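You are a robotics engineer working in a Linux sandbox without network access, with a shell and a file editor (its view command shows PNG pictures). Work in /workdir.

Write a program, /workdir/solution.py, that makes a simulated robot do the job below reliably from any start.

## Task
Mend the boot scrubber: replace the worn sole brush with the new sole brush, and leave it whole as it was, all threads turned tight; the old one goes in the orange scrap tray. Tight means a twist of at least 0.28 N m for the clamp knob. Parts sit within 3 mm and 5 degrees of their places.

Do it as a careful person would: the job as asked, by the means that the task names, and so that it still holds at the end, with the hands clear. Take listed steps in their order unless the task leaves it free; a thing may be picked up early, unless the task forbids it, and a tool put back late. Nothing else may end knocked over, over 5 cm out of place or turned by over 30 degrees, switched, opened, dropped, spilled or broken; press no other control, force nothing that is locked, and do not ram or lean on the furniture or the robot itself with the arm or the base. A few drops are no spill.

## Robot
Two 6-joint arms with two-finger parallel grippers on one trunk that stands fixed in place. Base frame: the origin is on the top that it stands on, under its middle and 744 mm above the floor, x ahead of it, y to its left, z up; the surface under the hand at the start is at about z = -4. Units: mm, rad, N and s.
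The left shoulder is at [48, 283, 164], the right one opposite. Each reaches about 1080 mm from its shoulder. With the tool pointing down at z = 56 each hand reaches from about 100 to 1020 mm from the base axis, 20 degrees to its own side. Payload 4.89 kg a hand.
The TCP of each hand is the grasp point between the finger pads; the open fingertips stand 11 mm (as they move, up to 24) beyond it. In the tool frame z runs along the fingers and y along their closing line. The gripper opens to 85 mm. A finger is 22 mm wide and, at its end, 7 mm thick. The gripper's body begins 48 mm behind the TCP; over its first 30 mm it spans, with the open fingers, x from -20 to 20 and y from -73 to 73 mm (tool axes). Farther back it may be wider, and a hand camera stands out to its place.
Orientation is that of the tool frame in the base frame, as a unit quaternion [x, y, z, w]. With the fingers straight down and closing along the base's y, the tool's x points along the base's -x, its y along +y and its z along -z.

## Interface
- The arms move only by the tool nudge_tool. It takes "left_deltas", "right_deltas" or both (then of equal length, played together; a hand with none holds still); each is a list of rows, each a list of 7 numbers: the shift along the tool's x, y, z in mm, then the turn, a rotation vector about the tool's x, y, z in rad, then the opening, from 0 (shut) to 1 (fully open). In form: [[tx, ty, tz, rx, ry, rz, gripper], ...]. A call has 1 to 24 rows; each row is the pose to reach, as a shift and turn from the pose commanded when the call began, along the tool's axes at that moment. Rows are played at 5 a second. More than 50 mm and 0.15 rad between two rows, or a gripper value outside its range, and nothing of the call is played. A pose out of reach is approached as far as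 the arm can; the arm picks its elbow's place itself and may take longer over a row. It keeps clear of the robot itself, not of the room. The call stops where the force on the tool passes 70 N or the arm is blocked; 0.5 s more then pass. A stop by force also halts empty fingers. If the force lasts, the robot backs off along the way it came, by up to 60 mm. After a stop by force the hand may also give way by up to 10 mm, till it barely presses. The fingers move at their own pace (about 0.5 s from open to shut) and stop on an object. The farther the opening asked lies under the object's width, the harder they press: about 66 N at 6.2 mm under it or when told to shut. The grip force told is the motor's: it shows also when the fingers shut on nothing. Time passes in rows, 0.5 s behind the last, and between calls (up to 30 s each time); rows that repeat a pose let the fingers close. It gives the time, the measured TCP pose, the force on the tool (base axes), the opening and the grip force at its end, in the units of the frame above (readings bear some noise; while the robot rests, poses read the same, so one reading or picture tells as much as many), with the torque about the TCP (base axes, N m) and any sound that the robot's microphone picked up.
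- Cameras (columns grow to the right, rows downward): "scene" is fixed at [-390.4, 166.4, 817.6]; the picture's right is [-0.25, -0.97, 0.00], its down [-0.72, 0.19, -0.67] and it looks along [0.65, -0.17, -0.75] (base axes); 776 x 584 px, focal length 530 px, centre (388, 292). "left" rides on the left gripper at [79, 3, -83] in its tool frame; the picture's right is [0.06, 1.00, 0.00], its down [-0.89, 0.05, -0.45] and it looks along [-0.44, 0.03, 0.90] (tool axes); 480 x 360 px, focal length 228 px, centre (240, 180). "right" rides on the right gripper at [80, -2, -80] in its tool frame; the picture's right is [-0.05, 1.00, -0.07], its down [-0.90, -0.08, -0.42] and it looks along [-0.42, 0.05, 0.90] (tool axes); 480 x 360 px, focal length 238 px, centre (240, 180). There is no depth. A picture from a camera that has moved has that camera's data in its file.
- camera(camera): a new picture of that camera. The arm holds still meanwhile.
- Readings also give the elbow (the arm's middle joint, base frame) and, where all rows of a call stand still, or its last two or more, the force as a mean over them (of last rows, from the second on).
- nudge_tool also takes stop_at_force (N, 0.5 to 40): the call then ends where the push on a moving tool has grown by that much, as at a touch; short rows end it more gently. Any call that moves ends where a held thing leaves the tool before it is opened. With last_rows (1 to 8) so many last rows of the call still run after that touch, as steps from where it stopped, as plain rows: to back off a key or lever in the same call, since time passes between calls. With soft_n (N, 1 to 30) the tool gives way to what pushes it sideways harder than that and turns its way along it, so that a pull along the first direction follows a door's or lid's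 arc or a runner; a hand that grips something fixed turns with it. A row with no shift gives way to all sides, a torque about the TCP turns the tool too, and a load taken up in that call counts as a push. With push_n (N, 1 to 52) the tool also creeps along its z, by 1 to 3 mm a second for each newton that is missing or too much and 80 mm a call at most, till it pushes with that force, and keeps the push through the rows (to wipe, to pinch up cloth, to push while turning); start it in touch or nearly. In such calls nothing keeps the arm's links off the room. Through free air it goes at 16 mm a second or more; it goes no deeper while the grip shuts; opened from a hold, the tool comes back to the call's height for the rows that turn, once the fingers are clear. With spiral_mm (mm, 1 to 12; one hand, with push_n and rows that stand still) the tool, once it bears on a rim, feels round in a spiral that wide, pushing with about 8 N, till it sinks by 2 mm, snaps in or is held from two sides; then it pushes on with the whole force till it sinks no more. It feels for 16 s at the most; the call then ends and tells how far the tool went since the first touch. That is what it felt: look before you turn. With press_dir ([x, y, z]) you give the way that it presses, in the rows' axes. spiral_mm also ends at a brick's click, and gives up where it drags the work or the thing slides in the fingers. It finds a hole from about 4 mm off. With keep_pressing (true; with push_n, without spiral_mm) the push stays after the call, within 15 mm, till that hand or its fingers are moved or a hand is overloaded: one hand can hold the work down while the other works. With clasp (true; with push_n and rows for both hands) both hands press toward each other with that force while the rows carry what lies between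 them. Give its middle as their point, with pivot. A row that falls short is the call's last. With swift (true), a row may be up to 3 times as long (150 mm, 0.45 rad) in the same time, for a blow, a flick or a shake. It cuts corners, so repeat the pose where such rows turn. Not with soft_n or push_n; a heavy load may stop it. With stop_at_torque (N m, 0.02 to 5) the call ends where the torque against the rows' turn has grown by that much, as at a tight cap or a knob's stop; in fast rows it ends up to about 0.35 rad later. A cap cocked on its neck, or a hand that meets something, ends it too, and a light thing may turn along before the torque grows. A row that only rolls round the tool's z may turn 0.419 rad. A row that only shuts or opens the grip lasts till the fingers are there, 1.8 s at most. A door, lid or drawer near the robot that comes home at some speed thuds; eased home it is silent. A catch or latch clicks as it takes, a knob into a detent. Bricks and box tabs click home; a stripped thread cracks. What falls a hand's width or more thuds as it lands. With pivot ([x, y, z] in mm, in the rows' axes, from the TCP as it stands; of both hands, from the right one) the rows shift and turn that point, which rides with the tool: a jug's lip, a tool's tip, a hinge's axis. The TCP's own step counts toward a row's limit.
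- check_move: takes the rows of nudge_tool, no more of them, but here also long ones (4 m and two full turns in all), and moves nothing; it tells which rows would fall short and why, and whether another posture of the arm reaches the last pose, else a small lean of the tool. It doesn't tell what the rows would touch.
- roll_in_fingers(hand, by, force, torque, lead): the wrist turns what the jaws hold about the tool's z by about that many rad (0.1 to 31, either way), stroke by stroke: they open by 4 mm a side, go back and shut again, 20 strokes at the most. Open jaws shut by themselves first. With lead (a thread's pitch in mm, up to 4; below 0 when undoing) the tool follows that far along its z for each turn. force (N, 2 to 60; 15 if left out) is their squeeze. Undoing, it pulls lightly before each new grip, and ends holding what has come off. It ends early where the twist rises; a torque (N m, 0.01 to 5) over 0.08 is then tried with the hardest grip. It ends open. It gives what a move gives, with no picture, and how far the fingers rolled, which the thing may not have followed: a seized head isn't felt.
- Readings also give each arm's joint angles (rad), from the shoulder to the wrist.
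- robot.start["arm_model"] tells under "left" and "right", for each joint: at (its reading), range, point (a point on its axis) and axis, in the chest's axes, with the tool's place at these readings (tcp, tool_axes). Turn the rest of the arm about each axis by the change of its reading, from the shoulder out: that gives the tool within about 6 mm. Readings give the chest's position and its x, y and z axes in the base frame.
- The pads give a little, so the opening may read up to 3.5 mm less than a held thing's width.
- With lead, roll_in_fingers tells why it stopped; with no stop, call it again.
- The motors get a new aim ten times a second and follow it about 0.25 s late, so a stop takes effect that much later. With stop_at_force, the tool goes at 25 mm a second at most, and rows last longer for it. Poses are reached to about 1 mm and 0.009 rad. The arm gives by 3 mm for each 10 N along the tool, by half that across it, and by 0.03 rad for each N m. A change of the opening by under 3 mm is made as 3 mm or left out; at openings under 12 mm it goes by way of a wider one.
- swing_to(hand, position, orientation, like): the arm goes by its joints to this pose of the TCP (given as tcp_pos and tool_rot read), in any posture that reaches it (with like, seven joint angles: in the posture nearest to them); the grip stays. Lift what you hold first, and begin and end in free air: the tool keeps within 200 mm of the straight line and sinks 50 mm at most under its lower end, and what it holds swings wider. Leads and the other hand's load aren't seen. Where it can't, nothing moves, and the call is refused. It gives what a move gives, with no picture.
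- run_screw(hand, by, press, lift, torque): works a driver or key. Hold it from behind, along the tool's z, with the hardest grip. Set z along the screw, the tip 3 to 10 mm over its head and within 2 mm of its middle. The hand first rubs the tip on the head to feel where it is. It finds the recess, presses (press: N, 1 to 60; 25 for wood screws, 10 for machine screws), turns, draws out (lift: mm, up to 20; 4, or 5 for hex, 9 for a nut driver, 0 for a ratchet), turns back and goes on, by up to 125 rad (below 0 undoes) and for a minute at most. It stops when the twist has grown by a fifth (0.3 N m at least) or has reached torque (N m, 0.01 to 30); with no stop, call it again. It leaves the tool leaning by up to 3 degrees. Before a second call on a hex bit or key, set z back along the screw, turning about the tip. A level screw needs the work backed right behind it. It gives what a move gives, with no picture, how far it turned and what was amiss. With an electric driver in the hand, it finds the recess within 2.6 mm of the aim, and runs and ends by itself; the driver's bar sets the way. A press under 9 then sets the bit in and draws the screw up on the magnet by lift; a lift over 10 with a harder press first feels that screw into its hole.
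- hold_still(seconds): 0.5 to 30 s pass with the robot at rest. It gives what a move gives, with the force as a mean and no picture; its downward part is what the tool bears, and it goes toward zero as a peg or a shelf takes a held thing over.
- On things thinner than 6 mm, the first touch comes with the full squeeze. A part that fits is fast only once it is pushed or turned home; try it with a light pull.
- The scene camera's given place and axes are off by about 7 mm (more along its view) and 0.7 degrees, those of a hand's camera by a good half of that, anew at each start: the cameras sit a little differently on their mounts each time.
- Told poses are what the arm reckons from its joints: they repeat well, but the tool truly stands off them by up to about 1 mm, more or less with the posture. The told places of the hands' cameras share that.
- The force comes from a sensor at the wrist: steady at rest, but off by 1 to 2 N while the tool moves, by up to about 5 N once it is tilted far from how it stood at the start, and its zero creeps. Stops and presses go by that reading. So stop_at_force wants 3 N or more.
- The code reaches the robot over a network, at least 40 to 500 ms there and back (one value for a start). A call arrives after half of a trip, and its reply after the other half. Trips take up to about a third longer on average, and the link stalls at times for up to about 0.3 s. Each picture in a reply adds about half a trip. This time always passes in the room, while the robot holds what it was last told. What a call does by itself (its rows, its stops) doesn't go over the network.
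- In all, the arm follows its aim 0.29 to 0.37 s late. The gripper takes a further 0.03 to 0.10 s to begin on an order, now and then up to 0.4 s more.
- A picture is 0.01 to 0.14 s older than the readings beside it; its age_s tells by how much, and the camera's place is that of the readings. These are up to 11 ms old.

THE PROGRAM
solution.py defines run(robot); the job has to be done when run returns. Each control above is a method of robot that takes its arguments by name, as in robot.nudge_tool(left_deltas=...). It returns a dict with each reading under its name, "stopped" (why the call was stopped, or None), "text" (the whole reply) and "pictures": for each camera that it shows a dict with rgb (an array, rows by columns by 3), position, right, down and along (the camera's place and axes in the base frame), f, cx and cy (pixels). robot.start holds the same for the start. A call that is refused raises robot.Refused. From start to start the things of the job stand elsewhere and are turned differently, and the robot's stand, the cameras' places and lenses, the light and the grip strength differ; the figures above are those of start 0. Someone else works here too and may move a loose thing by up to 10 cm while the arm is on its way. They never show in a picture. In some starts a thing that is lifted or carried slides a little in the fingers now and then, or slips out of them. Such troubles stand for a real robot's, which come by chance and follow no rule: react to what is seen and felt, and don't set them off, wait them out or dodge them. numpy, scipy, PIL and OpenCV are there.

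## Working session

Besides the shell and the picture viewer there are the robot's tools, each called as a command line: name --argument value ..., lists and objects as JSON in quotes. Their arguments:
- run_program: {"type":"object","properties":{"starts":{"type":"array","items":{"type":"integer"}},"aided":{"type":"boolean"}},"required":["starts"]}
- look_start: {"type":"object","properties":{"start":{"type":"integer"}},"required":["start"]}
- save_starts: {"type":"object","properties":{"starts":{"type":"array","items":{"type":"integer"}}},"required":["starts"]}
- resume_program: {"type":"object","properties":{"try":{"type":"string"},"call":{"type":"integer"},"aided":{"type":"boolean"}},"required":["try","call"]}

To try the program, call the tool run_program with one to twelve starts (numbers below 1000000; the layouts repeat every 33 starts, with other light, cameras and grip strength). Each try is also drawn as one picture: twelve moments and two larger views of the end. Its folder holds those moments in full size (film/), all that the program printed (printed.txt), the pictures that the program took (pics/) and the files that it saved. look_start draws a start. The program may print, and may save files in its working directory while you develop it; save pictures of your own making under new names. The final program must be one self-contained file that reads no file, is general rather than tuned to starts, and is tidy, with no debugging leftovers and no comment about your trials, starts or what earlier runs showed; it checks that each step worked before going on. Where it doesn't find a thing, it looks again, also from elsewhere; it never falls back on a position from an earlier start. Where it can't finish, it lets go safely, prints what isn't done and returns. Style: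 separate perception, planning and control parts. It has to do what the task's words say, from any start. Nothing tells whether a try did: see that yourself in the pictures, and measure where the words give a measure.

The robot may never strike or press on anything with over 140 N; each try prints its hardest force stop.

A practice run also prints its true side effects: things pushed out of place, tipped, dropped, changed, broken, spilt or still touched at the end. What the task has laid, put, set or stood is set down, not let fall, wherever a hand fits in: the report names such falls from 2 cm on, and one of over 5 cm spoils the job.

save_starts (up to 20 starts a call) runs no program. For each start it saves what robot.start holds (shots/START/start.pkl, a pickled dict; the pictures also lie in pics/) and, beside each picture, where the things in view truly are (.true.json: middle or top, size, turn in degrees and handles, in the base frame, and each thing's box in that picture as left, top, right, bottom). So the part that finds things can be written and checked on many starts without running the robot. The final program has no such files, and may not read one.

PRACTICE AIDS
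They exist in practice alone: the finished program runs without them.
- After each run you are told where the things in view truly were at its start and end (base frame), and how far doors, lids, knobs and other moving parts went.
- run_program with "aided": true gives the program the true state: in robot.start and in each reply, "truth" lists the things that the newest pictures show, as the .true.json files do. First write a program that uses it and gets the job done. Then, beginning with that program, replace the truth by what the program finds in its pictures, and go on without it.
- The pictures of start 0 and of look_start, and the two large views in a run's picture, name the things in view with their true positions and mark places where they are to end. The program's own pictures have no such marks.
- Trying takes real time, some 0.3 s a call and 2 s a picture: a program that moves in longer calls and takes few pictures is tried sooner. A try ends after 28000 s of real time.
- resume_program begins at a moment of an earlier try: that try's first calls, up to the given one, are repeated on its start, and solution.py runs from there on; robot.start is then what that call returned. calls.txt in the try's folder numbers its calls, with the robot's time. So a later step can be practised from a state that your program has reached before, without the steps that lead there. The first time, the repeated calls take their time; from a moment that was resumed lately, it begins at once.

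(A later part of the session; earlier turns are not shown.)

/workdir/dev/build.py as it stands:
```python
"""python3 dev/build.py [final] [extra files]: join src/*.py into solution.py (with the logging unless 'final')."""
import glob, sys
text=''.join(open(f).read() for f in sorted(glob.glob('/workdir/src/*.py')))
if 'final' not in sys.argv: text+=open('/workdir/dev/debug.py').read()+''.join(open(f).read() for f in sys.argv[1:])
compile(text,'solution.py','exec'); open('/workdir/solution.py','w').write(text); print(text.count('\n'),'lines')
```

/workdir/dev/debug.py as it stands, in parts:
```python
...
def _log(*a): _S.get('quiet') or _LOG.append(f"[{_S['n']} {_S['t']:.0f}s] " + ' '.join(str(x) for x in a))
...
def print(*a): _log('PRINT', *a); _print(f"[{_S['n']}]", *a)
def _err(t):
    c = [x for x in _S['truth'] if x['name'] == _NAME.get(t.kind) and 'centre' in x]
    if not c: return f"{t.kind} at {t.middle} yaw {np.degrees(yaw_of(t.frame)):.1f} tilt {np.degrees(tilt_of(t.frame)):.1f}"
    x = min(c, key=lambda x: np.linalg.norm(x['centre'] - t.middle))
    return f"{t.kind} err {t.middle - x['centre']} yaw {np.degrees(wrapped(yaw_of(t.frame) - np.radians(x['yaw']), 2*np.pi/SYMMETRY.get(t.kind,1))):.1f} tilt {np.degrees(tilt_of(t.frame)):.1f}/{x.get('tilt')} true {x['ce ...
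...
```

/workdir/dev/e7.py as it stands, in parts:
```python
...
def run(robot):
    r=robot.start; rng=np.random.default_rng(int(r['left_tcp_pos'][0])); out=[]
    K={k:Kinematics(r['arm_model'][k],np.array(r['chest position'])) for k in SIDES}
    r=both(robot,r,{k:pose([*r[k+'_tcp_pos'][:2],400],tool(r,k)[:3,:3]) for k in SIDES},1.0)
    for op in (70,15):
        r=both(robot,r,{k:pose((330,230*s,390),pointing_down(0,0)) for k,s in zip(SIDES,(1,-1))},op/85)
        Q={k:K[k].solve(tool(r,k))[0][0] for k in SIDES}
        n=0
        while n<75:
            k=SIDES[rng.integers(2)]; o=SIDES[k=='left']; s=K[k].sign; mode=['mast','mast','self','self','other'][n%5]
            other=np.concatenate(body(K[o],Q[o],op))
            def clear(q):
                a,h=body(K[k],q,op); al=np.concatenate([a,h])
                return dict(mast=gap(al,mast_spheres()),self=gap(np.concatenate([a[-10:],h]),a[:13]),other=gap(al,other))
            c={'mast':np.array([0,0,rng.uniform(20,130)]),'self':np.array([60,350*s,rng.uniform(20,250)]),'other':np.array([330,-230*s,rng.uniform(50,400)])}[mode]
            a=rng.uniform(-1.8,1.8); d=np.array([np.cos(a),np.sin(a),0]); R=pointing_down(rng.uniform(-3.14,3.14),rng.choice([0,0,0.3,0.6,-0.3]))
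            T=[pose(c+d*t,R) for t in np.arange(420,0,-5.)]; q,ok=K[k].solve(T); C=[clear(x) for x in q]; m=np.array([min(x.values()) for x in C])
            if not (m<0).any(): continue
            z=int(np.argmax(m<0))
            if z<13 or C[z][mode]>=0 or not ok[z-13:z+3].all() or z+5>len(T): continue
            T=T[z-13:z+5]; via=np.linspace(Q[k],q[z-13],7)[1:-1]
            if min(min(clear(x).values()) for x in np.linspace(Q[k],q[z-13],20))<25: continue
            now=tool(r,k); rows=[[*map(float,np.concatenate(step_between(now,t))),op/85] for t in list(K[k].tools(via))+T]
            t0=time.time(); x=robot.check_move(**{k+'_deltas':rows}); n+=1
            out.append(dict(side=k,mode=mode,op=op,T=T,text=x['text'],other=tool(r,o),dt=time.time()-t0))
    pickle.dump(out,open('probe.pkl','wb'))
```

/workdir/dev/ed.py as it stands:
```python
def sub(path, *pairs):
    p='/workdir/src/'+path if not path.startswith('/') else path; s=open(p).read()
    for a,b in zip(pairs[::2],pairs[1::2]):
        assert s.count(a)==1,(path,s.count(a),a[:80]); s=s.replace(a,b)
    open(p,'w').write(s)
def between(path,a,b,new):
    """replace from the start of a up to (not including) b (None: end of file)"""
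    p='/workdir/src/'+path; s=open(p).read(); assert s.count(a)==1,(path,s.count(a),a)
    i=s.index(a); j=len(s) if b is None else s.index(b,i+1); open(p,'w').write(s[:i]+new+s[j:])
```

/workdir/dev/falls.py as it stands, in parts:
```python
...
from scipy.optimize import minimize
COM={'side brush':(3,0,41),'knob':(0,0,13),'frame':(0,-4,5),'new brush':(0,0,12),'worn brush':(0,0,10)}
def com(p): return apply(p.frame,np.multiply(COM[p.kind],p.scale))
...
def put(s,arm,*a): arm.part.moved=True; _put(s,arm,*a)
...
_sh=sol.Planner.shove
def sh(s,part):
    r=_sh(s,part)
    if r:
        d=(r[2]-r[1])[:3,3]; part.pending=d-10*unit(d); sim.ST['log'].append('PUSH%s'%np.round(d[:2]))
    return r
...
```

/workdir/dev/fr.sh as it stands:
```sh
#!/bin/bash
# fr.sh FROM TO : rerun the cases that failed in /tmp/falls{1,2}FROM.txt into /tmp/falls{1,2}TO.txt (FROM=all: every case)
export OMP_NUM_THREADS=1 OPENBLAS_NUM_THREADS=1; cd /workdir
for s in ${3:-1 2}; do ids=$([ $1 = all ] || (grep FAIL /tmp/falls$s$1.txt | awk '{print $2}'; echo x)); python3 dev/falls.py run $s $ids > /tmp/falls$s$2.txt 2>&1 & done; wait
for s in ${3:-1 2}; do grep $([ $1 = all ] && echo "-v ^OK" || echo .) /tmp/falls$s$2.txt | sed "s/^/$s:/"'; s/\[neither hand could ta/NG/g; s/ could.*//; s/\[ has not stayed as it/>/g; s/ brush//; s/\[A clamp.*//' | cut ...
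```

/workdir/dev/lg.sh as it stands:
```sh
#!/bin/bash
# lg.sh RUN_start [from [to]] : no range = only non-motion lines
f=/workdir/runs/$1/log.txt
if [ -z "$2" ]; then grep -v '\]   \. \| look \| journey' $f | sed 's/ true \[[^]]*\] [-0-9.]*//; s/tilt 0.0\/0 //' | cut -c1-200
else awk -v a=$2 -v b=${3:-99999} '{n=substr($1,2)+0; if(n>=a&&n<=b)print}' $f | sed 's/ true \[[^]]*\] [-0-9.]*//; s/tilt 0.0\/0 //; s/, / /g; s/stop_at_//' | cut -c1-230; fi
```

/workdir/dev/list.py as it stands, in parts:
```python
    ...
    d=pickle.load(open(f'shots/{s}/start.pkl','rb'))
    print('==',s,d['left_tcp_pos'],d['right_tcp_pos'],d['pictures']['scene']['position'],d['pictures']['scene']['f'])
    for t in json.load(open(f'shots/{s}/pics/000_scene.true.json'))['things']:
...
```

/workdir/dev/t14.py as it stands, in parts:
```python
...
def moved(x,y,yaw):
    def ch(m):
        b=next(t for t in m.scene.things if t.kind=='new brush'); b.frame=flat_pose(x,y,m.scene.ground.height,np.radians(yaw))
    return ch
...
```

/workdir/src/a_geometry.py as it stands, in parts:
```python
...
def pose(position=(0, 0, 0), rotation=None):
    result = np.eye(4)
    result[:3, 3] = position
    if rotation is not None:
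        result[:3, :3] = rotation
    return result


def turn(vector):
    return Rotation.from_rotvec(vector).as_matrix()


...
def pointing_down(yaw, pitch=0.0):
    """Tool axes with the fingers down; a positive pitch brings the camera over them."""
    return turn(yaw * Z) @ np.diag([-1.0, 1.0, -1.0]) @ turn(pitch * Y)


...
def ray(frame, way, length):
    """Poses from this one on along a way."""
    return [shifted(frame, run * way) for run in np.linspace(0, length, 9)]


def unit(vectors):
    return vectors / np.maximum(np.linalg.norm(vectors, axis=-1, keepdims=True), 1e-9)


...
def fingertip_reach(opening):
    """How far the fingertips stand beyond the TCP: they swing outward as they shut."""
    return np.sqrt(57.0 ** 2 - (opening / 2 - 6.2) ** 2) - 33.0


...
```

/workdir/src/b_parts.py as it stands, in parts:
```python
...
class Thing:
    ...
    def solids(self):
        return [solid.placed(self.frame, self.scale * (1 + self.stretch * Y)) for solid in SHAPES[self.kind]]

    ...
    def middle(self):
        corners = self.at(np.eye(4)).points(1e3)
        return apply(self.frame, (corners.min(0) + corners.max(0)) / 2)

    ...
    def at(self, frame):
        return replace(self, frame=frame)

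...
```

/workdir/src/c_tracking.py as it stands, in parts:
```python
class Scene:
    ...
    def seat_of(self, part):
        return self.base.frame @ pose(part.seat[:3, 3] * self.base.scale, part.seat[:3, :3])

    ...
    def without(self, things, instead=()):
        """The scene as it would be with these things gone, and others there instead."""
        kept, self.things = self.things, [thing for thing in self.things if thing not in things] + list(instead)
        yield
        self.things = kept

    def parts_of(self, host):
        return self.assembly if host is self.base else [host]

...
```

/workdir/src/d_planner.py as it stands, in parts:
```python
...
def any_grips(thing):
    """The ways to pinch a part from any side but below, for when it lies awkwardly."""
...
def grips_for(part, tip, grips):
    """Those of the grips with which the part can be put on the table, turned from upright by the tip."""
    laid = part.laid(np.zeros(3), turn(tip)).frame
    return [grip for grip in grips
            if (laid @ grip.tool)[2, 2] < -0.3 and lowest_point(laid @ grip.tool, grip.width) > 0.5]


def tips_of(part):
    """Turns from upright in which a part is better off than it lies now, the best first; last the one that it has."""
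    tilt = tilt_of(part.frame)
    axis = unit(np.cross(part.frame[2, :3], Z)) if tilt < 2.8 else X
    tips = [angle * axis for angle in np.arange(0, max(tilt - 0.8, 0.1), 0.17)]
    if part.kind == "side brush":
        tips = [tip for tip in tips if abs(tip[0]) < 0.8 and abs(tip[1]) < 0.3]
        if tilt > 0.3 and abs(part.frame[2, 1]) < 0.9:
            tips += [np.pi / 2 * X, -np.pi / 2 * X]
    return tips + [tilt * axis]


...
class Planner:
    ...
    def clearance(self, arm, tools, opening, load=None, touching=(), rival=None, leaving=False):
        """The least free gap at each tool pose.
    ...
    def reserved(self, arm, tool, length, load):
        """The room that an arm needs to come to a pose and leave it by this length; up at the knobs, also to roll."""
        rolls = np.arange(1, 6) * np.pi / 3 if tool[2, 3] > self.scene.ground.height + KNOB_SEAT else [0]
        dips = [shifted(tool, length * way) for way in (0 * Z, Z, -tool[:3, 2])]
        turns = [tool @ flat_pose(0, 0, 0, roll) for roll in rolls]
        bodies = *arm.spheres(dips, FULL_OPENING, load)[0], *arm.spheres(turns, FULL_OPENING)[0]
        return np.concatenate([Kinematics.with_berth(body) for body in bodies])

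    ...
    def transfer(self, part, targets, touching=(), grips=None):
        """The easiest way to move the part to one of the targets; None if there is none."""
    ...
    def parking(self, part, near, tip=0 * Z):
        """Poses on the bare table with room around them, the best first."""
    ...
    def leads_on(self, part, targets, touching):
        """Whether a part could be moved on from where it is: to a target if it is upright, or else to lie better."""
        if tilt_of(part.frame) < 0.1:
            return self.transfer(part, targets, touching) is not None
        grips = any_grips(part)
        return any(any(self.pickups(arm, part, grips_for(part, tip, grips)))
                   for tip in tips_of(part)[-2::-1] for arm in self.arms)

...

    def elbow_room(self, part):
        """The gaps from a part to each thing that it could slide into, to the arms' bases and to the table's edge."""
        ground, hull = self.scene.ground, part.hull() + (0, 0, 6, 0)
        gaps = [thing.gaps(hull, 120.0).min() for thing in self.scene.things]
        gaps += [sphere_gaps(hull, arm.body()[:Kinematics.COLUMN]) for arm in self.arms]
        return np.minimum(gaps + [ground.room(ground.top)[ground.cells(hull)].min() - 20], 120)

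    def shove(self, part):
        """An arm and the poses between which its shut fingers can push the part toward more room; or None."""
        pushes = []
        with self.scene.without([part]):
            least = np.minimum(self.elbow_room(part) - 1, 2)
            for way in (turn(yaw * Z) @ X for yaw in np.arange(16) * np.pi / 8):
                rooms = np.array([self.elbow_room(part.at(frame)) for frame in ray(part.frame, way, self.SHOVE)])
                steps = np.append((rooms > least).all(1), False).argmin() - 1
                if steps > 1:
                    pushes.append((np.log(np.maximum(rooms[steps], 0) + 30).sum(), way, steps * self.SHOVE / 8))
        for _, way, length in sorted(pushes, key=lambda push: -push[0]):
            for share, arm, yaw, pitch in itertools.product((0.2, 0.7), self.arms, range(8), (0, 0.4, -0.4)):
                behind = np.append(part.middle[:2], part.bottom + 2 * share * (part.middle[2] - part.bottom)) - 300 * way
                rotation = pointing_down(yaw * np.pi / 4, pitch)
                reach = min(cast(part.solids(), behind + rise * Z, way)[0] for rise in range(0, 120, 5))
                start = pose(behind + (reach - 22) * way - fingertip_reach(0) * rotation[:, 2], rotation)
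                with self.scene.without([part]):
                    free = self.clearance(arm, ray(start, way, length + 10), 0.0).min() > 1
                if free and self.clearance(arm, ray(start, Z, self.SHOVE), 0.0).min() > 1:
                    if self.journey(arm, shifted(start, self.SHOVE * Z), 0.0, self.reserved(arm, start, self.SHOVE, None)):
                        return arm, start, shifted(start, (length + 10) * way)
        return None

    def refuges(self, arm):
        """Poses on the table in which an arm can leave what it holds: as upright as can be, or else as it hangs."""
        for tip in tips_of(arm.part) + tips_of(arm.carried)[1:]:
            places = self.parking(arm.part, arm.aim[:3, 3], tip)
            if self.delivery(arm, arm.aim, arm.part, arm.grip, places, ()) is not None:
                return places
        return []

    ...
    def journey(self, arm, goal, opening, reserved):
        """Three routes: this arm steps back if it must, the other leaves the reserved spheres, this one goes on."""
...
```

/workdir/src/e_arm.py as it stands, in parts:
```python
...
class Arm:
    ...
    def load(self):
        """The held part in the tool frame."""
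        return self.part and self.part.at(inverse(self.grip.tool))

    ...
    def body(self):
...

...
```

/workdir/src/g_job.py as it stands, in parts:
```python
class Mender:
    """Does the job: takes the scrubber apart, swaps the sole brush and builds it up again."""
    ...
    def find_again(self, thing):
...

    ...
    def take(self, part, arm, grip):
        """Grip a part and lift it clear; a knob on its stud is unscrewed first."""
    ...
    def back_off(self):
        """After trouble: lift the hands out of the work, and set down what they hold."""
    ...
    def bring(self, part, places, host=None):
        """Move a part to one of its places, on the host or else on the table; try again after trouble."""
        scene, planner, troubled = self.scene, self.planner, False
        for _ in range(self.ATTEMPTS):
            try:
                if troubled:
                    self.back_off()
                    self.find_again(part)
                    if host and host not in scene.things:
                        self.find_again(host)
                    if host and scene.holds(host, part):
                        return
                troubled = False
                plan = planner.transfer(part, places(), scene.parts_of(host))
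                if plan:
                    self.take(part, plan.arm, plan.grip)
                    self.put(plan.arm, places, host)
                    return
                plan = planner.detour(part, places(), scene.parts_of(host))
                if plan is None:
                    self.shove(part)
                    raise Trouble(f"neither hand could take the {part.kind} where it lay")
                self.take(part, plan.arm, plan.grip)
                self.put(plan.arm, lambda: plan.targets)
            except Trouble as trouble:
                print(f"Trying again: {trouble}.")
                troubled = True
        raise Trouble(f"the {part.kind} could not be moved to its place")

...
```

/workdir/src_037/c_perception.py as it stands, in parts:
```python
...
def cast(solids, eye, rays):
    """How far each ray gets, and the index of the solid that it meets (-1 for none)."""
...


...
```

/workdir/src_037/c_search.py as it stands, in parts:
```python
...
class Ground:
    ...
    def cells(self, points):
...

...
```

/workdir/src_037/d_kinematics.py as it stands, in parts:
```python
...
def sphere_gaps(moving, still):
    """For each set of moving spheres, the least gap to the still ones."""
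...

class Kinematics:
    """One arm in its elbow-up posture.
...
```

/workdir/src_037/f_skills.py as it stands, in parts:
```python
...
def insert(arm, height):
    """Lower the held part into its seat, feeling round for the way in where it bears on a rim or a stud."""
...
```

```bash
cd /workdir && timeout 570 dev/fr.sh _c _d "2" | grep -v '^2:[A-Z]* [49] '
```

```text
2:OK 17 109 worn [279. 21.] z-0 up[0 0 9] near base,tray 5s PUSH[90.  0.] NG wo:l
2:OK 21 23 worn [198. 67.] z41 up[ 2 -1 -9] near base 21s wo:l169 > wo:l76 > wo:l94 > wo:l
2:OK 53 99 side [ 679. -243.] z-0 up[-6 0 7] near  8s PUSH[-34. -83.] NG si:r338 si:r
2:FAIL 72 36 side [647. 55.] z-0 up[ 0 0 -9] near  69s PUSH[83. 34.] NG 
2:FAIL 80 125 side [607. 243.] z-0 up[-6 0 7] near  23s PUSH[34. 83.] NG PUSH[-83. -34.] NG PUSH[90.  0.] NG PUSH[-83.  34.] [
```

```bash
cd /workdir && python3 - <<'EOF'
import sys; sys.path.insert(0,'dev')
from ed import *
between('d_planner.py','    def elbow_room(','    def refuges(','''    def elbow_room(self, part):
        """The gaps from a part to each thing that it could slide into, the arms' bases, the table's edge and the wall."""
        ground, hull = self.scene.ground, part.hull() + (0, 0, 6, 0)
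        gaps = [thing.gaps(hull, 120.0).min() for thing in self.scene.things]
        gaps += [sphere_gaps(hull, arm.body()[:Kinematics.COLUMN]) for arm in self.arms]
        gaps += [ground.room(ground.top)[ground.cells(hull)].min() - 20,
                 (ground.wall - hull[:, :3] @ ground.backward).min() / 2]
        return np.minimum(gaps, 120)

    def slides(self, part, targets, touching):
        """The shifts by which a part can slide freely; first those that lead on, then those that gain most room."""
        options = []
        with self.scene.without([part]):
            least = np.minimum(self.elbow_room(part) - 1, 2)
            for yaw in np.arange(16) * np.pi / 8:
                path = (part.at(frame) for frame in ray(part.frame, turn(yaw * Z) @ X, self.SHOVE))
                *passed, moved = itertools.takewhile(lambda slid: (self.elbow_room(slid) > least).all(), path)
                if len(passed) > 1:
                    room = np.log(np.maximum(self.elbow_room(moved), 0) + 30).sum()
                    with self.scene.without([], [moved]):
                        options.append((room + 10 * self.leads_on(moved, targets, touching), moved.middle - part.middle))
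        return [shift for _, shift in sorted(options, key=lambda option: -option[0])]

    def shove(self, part, targets, touching):
        """An arm, and the poses between which its shut fingers can push the part to a better place; or None."""
        for shift in self.slides(part, targets, touching):
            for start, arm in itertools.product(poses_behind(part, unit(shift)), self.arms):
                above, push = ray(start, Z, self.SHOVE), ray(start, unit(shift), np.linalg.norm(shift) + 10)
                with self.scene.without([part]):
                    free = self.clearance(arm, push, 0.0).min() > 1
                if (free and self.clearance(arm, above, 0.0).min() > 1
                        and self.journey(arm, above[-1], 0.0, self.reserved(arm, start, self.SHOVE, None))):
                    return arm, start, push[-1]
        return None

''')
sub('d_planner.py','''def tips_of(part):''','''def poses_behind(part, way):
    """Tool poses from which the shut fingers can push a part this way, through its middle: low down, else higher up."""
    far = np.append(part.middle[:2], part.bottom) - 300 * way
    near = far + (min(cast(part.solids(), far + rise * Z, way)[0] for rise in range(3, 120, 5)) - 22) * way
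    for share, pitch, yaw in itertools.product((0.4, 1.4), (0, 0.4, -0.4, 0.8, -0.8), np.arange(8) * np.pi / 4):
        rotation = pointing_down(yaw, pitch)
        yield pose(near + share * (part.middle - far)[2] * Z - fingertip_reach(0) * rotation[:, 2], rotation)


def tips_of(part):''')
sub('g_job.py','''    def shove(self, part):
        """Push a loose part gently toward more room, if there is a way to."""
        push = None if part in self.scene.assembly else self.planner.shove(part)
''','''    def shove(self, part, targets, touching):
        """Push a loose part gently to where it is easier to take, if there is a way to."""
        push = part not in self.scene.assembly and self.planner.shove(part, targets, touching)
''','self.shove(part)','self.shove(part, places(), scene.parts_of(host))')
EOF
timeout 500 dev/fr.sh _d _e 2;  OMP_NUM_THREADS=1 python3 dev/falls.py run 3 28 63 | cut -c1-200
```

```text
2:Traceback (most recent call last):
2:  File "/workdir/dev/falls.py", line 80, in <module>
2:    if not sys.argv[3:] or str(i) in sys.argv[3:]: trial(i,c)
2:                                                   ~~~~~^^^^^
2:  File "/workdir/dev/falls.py", line 70, in trial
2:    elif kind=='new' or any(t.kind=='new brush' for t in sc.assembly): m.mount(part)
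2:                                                                             ~~~~~~~^^^^^^
2:  File "/workdir/src/g_job.py", line 279, in mount
2:    self.bring(part, lambda: part.at(shifted(self.scene.seat_of(part), lift * Z)).alike(), self.scene.base)
2:    ~~~~~~~~~~^^^^^^^^^^^^^^^^^^^^^^^^^^^^^^^^^^^^^^^^^^^^^^^^^^^^^^^^^^^^^^^^^^^^^^^^^^^^^^^^^^^^^^^^^^^^^
2:  File "/workdir/src/g_job.py", line 260, in bring
2:    self.shove(part, places(), scene.parts_of(host))
2:    ~~~~~~~~~~^^^^^^^^^^^^^^^^^^^^^^^^^^^^^^^^^^^^^^
2:  File "/workdir/src/g_job.py", line 217, in shove
2:    push = part not in self.scene.assembly and self.planner.shove(part, targets, touching)
2:                                               ~~~~~~~~~~~~~~~~~~^^^^^^^^^^^^^^^^^^^^^^^^^
2:TypeError: sh() takes 2 positional arguments but 4 were givenTraceback (most recent call last):
  File "/workdir/dev/falls.py", line 80, in <module>
    if not sys.argv[3:] or str(i) in sys.argv[3:]: trial(i,c)
                                                   ~~~~~^^^^^
  File "/workdir/dev/falls.py", line 70, in trial
    elif kind=='new brush' or any(t.kind=='new brush' for t in sc.assembly): m.mount(part)
                                                                             ~~~~~~~^^^^^^
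  File "/workdir/src/g_job.py", line 279, in mount
    self.bring(part, lambda: part.at(shifted(self.scene.seat_of(part), lift * Z)).alike(), self.scene.base)
    ~~~~~~~~~~^^^^^^^^^^^^^^^^^^^^^^^^^^^^^^^^^^^^^^^^^^^^^^^^^^^^^^^^^^^^^^^^^^^^^^^^^^^^^^^^^^^^^^^^^^^^^
  File "/workdir/src/g_job.py", line 260, in bring
    self.shove(part, places(), scene.parts_of(host))
    ~~~~~~~~~~^^^^^^^^^^^^^^^^^^^^^^^^^^^^^^^^^^^^^^
  File "/workdir/src/g_job.py", line 217, in shove
    push = part not in self.scene.assembly and self.planner.shove(part, targets, touching)
                                               ~~~~~~~~~~~~~~~~~~^^^^^^^^^^^^^^^^^^^^^^^^^
TypeError: sh() takes 2 positional arguments but 4 were given
```

```bash
cd /workdir && sed -i 's/def sh(s,part):/def sh(s,part,*a):/; s/r=_sh(s,part)/r=_sh(s,part,*a)/' dev/falls.py && (OMP_NUM_THREADS=1 python3 dev/falls.py run 3 28 63 | cut -c1-200 > /tmp/j1.txt &) ; OMP_NUM_THREADS=1 timeout 500 python3 dev/falls.py run 2 17 53 80 | cut -c1-200; cat /tmp/j1.txt
cat > dev/x_lay.py <<'EOF'

def _lay(self, part, tip):
    pl = self.planner
    try:
        if tip is None:
            print('HARNESS shove', part.kind); self.shove(part, [self.scene.seat_of(part)], self.scene.assembly)
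        else:
            for f in (1, 0.85, 0.7):
                plan = pl.transfer(part, pl.parking(part, part.frame[:3, 3], f * tip), grips=grips_for(part, f * tip, any_grips(part)))
                if plan: break
            print('HARNESS lay', part.kind, f * tip, bool(plan))
            if not plan: return
            self.take(part, plan.arm, plan.grip); self.put(plan.arm, lambda: plan.targets)
    except Trouble as t: _log('HARNESS', t)
    try: self.back_off()
    except Trouble as t: _log('HARNESS', t); self.back_off()
    self.find_again(part); print('HARNESS now', _err(part), part.frame[2, :3])
_mount0 = Mender.mount
def _mount(self, part):
    k = int(abs(self.link.robot.start['left_tcp_pos'][0] + self.link.robot.start['right_tcp_pos'][1]) * 10 + 0.5) % 2
    first = not any(t.kind == part.kind for t in self.scene.assembly); E = np.pi / 2 * X
    script = {'new brush': [[None], [1.75 * X]][k], 'frame': [[], [None]][k], 'knob': [1.1 * X, np.pi * X][:first * (k + 1)],
              'side brush': [[[E, np.pi / 2 * Y], [0.66 * Y, None]], [[E, -np.pi / 2 * Y], [E, np.pi * X]]][k][first]}[part.kind]
    for tip in script: _lay(self, part, tip)
    _mount0(self, part)
Mender.mount = _mount
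EOF
python3 dev/build.py dev/x_lay.py; python3 - <<'EOF'
import pickle
for i in (1,2,3,4,5,6,7,8):
    s=pickle.load(open(f'/workdir/shots/{i}/start.pkl','rb')); print(i,int(abs(s['left_tcp_pos'][0]+s['right_tcp_pos'][1])*10+0.5)%2,end='; ')
EOF
```

```text
OK 17 109 worn brush [279. 21.] z-0 up[0 0 9] near base,tray 5s PUSH[90.  0.] [neither hand could ta wo:l
OK 53 99 side brush [ 679. -243.] z-0 up[-6 0 7] near  16s PUSH[-64. -64.] [neither hand could ta si:r341 si:r
OK 80 125 side brush [607. 243.] z-0 up[-6 0 7] near  56s PUSH[-64.  64.] [neither hand could ta PUSH[ 0. 90.] [neither hand could ta si:l459 si:l
OK 28 99 new brush [ 195. -327.] z-0 up[0 0 9] near mast,fram 19s PUSH[-34.  83.] [neither hand could ta ne:r100
OK 63 1011 side brush [ 616. -308.] z-0 up[-9 0 0] near  22s PUSH[-64. -64.] [neither hand could ta PUSH[-83. -34.] [neither hand could ta si:r662 [ has not stayed as it si:r381 si:r
2181 lines
1 0; 2 1; 3 1; 4 1; 5 0; 6 1; 7 1; 8 1; 
```

run_program --starts '[1,2,5,6]' --aided true

```text
start 1: the program ran to its end; ended at 1201 s after 478 calls; force stops 0; side effects: none; picture: runs/038_start1/film.png
truly, at the start (base frame, mm): scrubber base middle [283.0, -62.0, 63.0], turned -105.0 degrees; new sole brush middle [320.0, -336.0, 17.0], turned -8.0 degrees; scraper frame middle [283.0, -62.0, 42.0], turned -105.0 degrees; side brush middle [306.0, 27.0, 69.0], turned -105.0 degrees; side brush middle [260.0, -150.0, 69.0], turned 75.0 degrees; clamp knob middle [311.0, 45.0, 125.0], turned 71.0 degrees; clamp knob middle [255.0, -169.0, 125.0], turned 100.0 degrees; worn sole brush middle [283.0, -62.0, 30.0], turned -105.0 degrees; orange scrap tray top [468.0, 198.0, 0.0], turned -92.0 degrees; scrubber leaflet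 middle [617.0, -165.0, 135.0], turned -94.0 degrees; scrap tray middle [468.0, 198.0, 13.0], turned -92.0 degrees
truly, at the end (base frame, mm): scrubber base middle [283.0, -64.0, 63.0], turned -105.0 degrees; new sole brush middle [282.0, -65.0, 30.0], turned -104.0 degrees; scraper frame middle [283.0, -65.0, 42.0], turned -104.0 degrees; side brush middle [306.0, 23.0, 69.0], turned -104.0 degrees; side brush middle [260.0, -154.0, 69.0], turned 76.0 degrees; clamp knob middle [311.0, 43.0, 124.0], turned -70.0 degrees; clamp knob middle [255.0, -171.0, 124.0], turned -72.0 degrees; worn sole brush middle [466.0, 198.0, 21.0], turned -1.0 degrees; orange scrap tray top [468.0, 198.0, 0.0], turned -92.0 degrees; scrap tray middle [468.0, 198.0, 13.0], turned -92.0 degrees
[160] HARNESS shove new brush
[177] HARNESS now new brush err [-0.3 -0.2 -0.7] yaw -0.4 tilt 0.0/0 true [243.0, -309.0, 17.0] -10.0 [0. 0. 1.]
[217] HARNESS lay side brush [0.  0.7 0. ] True
[246] HARNESS now side brush err [-0.3  0.   0.5] yaw 0.1 tilt 38.1/40 true [199.0, 199.0, 29.0] -60.0 [-0.6 -0.   0.8]
[246] HARNESS shove side brush
[262] HARNESS now side brush err [-0.  -0.5 -0.2] yaw -1.1 tilt 38.4/40 true [131.0, 174.0, 29.0] -68.0 [-0.6 -0.   0.8]
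[285] HARNESS lay side brush [1.3 0.  0. ] True
[314] HARNESS now side brush err [-0.6 -0.5  0. ] yaw 1.2 tilt 90.2/90 true [299.0, -432.0, 59.0] 129.0 [ 0.  1. -0.]
[314] HARNESS lay side brush [0.  1.1 0. ] True
[344] HARNESS now side brush err [ 0.3 -0.5  0.5] yaw -0.4 tilt 37.6/40 true [326.0, -450.0, 29.0] -78.0 [-0.6 -0.   0.8]
[366] HARNESS lay knob [1.1 0.  0. ] True
[392] HARNESS now knob err [ 0.  -0.   0.1] yaw -0.3 tilt 0.0/0 true [381.0, -321.0, 9.0] -27.0 [0. 0. 1.]
[432] A clamp knob is tightened to 0.63 N m.
[471] A clamp knob is tightened to 0.72 N m.

start 2: the program ran to its end; ended at 1220 s after 513 calls; force stops 0; side effects: none; picture: runs/038_start2/film.png
truly, at the start (base frame, mm): scrubber base middle [252.0, -19.0, 58.0], turned -79.0 degrees; new sole brush middle [362.0, -215.0, 17.0], turned -161.0 degrees; scraper frame middle [252.0, -19.0, 39.0], turned -79.0 degrees; side brush middle [237.0, 61.0, 64.0], turned -79.0 degrees; side brush middle [268.0, -99.0, 64.0], turned 101.0 degrees; clamp knob middle [233.0, 78.0, 113.0], turned -79.0 degrees; clamp knob middle [271.0, -116.0, 113.0], turned -79.0 degrees; worn sole brush middle [252.0, -19.0, 29.0], turned -79.0 degrees; scrubber leaflet middle [528.0, -5.0, 139.0], turned -73.0 degrees
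truly, at the end (base frame, mm): scrubber base middle [252.0, -19.0, 58.0], turned -79.0 degrees; new sole brush middle [253.0, -18.0, 29.0], turned 101.0 degrees; scraper frame middle [253.0, -18.0, 39.0], turned -79.0 degrees; side brush middle [400.0, 477.0, 55.0], turned 33.0 degrees; side brush middle [75.0, -176.0, 36.0], turned -180.0 degrees; clamp knob middle [200.0, -251.0, 10.0], turned -171.0 degrees; worn sole brush middle [272.0, 246.0, 22.0], turned 18.0 degrees; orange scrap tray top [272.0, 246.0, 3.0], turned -72.0 degrees; scrap tray middle [272.0, 246.0, 17.0], turned -72.0 degrees
[178] HARNESS lay new brush [1.2 0.  0. ] False
[200] HARNESS shove frame
[220] HARNESS now frame err [0.7 1.  0.3] yaw -0.1 tilt 0.0/0 true [461.0, -375.0, 15.0] 2.0 [0. 0. 1.]
[240] HARNESS lay side brush [1.6 0.  0. ] True
[269] HARNESS now side brush err [ 0.9  0.7 -0.7] yaw -1.0 tilt 90.0/90 true [350.0, 449.0, 55.0] -150.0 [-0.  1.  0.]
[269] HARNESS lay side brush [3.1 0.  0. ] True
[299] HARNESS now side brush err [ 0.6 -0.1 -0.2] yaw 0.1 tilt 179.0/180 true [400.0, 475.0, 36.0] -180.0 [-0.  0. -1.]
[321] Trying again: the side brush has not stayed as it was put.
[336] Trying again: the fingers met something on their way to the side brush.
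[353] Trying again: the fingers met something on their way to the side brush.
[370] Trying again: the fingers met something on their way to the side brush.
[388] Trying again: the fingers met something on their way to the side brush.
[406] Trying again: the fingers met something on their way to the side brush.
[424] Trying again: the fingers met something on their way to the side brush.
[441] Trying again: the fingers met something on their way to the side brush.
[459] Trying again: the fingers met something on their way to the side brush.
[476] Trying again: the fingers met something on their way to the side brush.
[492] Trying again: the fingers met something on their way to the side brush.
[508] Trying again: the fingers met something on their way to the side brush.
[508] Stopped because the side brush could not be moved to its place. Not done: put the scrubber together and tighten the knobs.

start 5: the program ran to its end; ended at 1248 s after 518 calls; force stops 0; side effects: none; picture: runs/038_start5/film.png
truly, at the start (base frame, mm): scrubber base middle [277.0, -145.0, 58.0], turned -90.0 degrees; new sole brush middle [231.0, -397.0, 14.0], turned -105.0 degrees; scraper frame middle [277.0, -145.0, 38.0], turned -90.0 degrees; side brush middle [277.0, -58.0, 64.0], turned -90.0 degrees; side brush middle [277.0, -233.0, 64.0], turned 90.0 degrees; clamp knob middle [277.0, -39.0, 116.0], turned 28.0 degrees; clamp knob middle [276.0, -251.0, 117.0], turned -116.0 degrees; worn sole brush middle [277.0, -145.0, 26.0], turned -90.0 degrees; orange scrap tray top [269.0, 191.0, -2.0], turned -97.0 degrees; scrubber leaflet middle [610.0, -199.0, 117.0], turned -89.0 degrees
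truly, at the end (base frame, mm): scrubber base middle [276.0, -145.0, 58.0], turned -90.0 degrees; new sole brush middle [277.0, -145.0, 26.0], turned 90.0 degrees; scraper frame middle [276.0, -144.0, 38.0], turned -91.0 degrees; side brush middle [277.0, -57.0, 64.0], turned -90.0 degrees; side brush middle [276.0, -232.0, 64.0], turned 90.0 degrees; clamp knob middle [277.0, -39.0, 116.0], turned 65.0 degrees; clamp knob middle [276.0, -251.0, 116.0], turned -63.0 degrees; worn sole brush middle [271.0, 193.0, 18.0], turned -7.0 degrees; orange scrap tray top [269.0, 191.0, -2.0], turned -97.0 degrees; scrap tray middle [269.0, 191.0, 11.0], turned -97.0 degrees; scrubber leaflet middle [610.0, -199.0, 117.0], turned -89.0 degrees
[173] HARNESS shove new brush
[191] HARNESS now new brush err [ 0.   0.4 -0.7] yaw 0.0 tilt 0.0/0 true [307.0, -415.0, 14.0] -112.0 [0. 0. 1.]
[239] HARNESS lay side brush [0.  0.7 0. ] True
[268] HARNESS now side brush err [0.9 0.6 0.1] yaw 0.1 tilt 38.3/40 true [323.0, 376.0, 25.0] -90.0 [-0.6  0.   0.8]
[268] HARNESS shove side brush
[286] HARNESS now side brush err [0.9 1.  0.6] yaw 0.2 tilt 38.0/40 true [409.0, 376.0, 25.0] -89.0 [-0.6  0.   0.8]
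[308] HARNESS lay side brush [1.6 0.  0. ] True
[328] HARNESS now side brush err [0.2 0.5 0.7] yaw -0.6 tilt 38.4/40 true [120.0, -188.0, 25.0] 4.0 [-0.6 -0.   0.8]
[328] HARNESS lay side brush [0.  1.1 0. ] True
[360] HARNESS now side brush err [0.5 0.1 0.3] yaw -1.0 tilt 38.5/40 true [90.0, -172.0, 25.0] 180.0 [-0.6 -0.   0.8]
[382] HARNESS lay knob [1.1 0.  0. ] True
[412] HARNESS now knob err [0.4 0.2 0.4] yaw 0.1 tilt 0.0/0 true [178.0, 58.0, 6.0] -122.0 [0. 0. 1.]
[458] A clamp knob is tightened to 0.72 N m.
[511] A clamp knob is tightened to 0.66 N m.

start 6: the program ran to its end; ended at 1955 s after 656 calls; force stops 0; side effects: none; picture: runs/038_start6/film.png
truly, at the start (base frame, mm): scrubber base middle [259.0, -138.0, 63.0], turned -120.0 degrees; new sole brush middle [256.0, -428.0, 18.0], turned 120.0 degrees; scraper frame middle [259.0, -138.0, 42.0], turned -120.0 degrees; side brush middle [303.0, -62.0, 68.0], turned -120.0 degrees; side brush middle [216.0, -215.0, 68.0], turned 60.0 degrees; clamp knob middle [312.0, -46.0, 123.0], turned 25.0 degrees; clamp knob middle [207.0, -230.0, 121.0], turned -120.0 degrees; worn sole brush middle [259.0, -138.0, 30.0], turned -120.0 degrees; orange scrap tray top [274.0, 140.0, 2.0], turned -87.0 degrees; scrubber leaflet middle [586.0, -139.0, 124.0], turned -93.0 degrees
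truly, at the end (base frame, mm): scrubber base middle [259.0, -138.0, 63.0], turned -120.0 degrees; new sole brush middle [258.0, -138.0, 30.0], turned 60.0 degrees; scraper frame middle [258.0, -137.0, 42.0], turned -120.0 degrees; side brush middle [302.0, -62.0, 68.0], turned -120.0 degrees; side brush middle [216.0, -214.0, 68.0], turned 60.0 degrees; clamp knob middle [311.0, -46.0, 121.0], turned 162.0 degrees; clamp knob middle [206.0, -230.0, 121.0], turned -137.0 degrees; worn sole brush middle [275.0, 141.0, 22.0], turned -177.0 degrees; orange scrap tray top [274.0, 140.0, 2.0], turned -87.0 degrees
[165] HARNESS lay new brush [1.2 0.  0. ] False
[187] HARNESS shove frame
[202] HARNESS now frame err [-1.3  0.4  2. ] yaw -0.2 tilt 0.0/0 true [551.0, 274.0, 15.0] 150.0 [0. 0. 1.]
[223] HARNESS lay side brush [1.6 0.  0. ] True
[250] HARNESS now side brush err [-0.2 -0.   0.3] yaw 0.9 tilt 89.8/90 true [500.0, 198.0, 59.0] -180.0 [-0.  1.  0.]
[250] HARNESS lay side brush [3.1 0.  0. ] True
[279] HARNESS now side brush err [-0.6 -0.6 -0.1] yaw -0.1 tilt 179.5/180 true [526.0, 200.0, 39.0] -90.0 [ 0.  0. -1.]
[297] Trying again: the side brush has not stayed as it was put.
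[312] Trying again: the fingers met something on their way to the side brush.
[327] Trying again: the fingers met something on their way to the side brush.
[342] Trying again: the fingers met something on their way to the side brush.
[359] Trying again: the fingers met something on their way to the side brush.
[408] HARNESS lay side brush [1.6 0.  0. ] True
[436] HARNESS now side brush err [ 0.7 -0.6 -0.6] yaw 0.5 tilt 90.1/90 true [349.0, -376.0, 59.0] 150.0 [ 0.  1. -0.]
[436] HARNESS lay side brush [-0.  -1.6 -0. ] True
[466] HARNESS now side brush err [ 0.5 -0.4 -2.2] yaw 97.7 tilt 90.0/90 true [351.0, -400.0, 36.0] 150.0 [1. 0. 0.]
[484] Trying again: the side brush has not stayed as it was put.
[533] HARNESS lay knob [1.1 0.  0. ] True
[565] HARNESS now knob err [-0.6 -0.   2. ] yaw 0.1 tilt 0.0/0 true [286.0, 279.0, 10.0] -32.0 [0. 0. 1.]
[565] HARNESS lay knob [2.2 0.  0. ] False
[604] A clamp knob is tightened to 0.58 N m.
[649] A clamp knob is tightened to 0.59 N m.
```

```bash
cd /workdir; ls; wc -l src/*.py; ls runs | tail -20; cat dev/lc.sh; cat dev/build.py
```

```text
dev
pics
runs
shots
solution.py
src
src_027
src_028
src_029
src_036
src_037
start0
view
   199 src/a_geometry.py
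   111 src/b_parts.py
   286 src/c_perception.py
   155 src/c_search.py
   182 src/c_tracking.py
   132 src/d_kinematics.py
   443 src/d_planner.py
   136 src/e_arm.py
   125 src/f_skills.py
   328 src/g_job.py
  2097 total
036_start128
036_start23
036_start30
036_start99
037_start1000
037_start1001
037_start1002
037_start1003
037_start1004
037_start1005
037_start1006
037_start1007
037_start1008
037_start1009
037_start1010
037_start1011
038_start1
038_start2
038_start5
038_start6
#!/bin/bash
# compact log
/workdir/dev/lg.sh "$@" | sed -E 's/ +/ /g; s/\[ ?-?0\. -?0\. -?0\. ?\] //; s/rz -?0.00 //; s/ \. / /; s/\[ /[/g; s/ \]/]/g; s/\{.//; s/.: / /g; s/\}//' | cut -c1-170
"""python3 dev/build.py [final] [extra files]: join src/*.py into solution.py (with the logging unless 'final')."""
import glob, sys
text=''.join(open(f).read() for f in sorted(glob.glob('/workdir/src/*.py')))
if 'final' not in sys.argv: text+=open('/workdir/dev/debug.py').read()+''.join(open(f).read() for f in sys.argv[1:])
compile(text,'solution.py','exec'); open('/workdir/solution.py','w').write(text); print(text.count('\n'),'lines')
```

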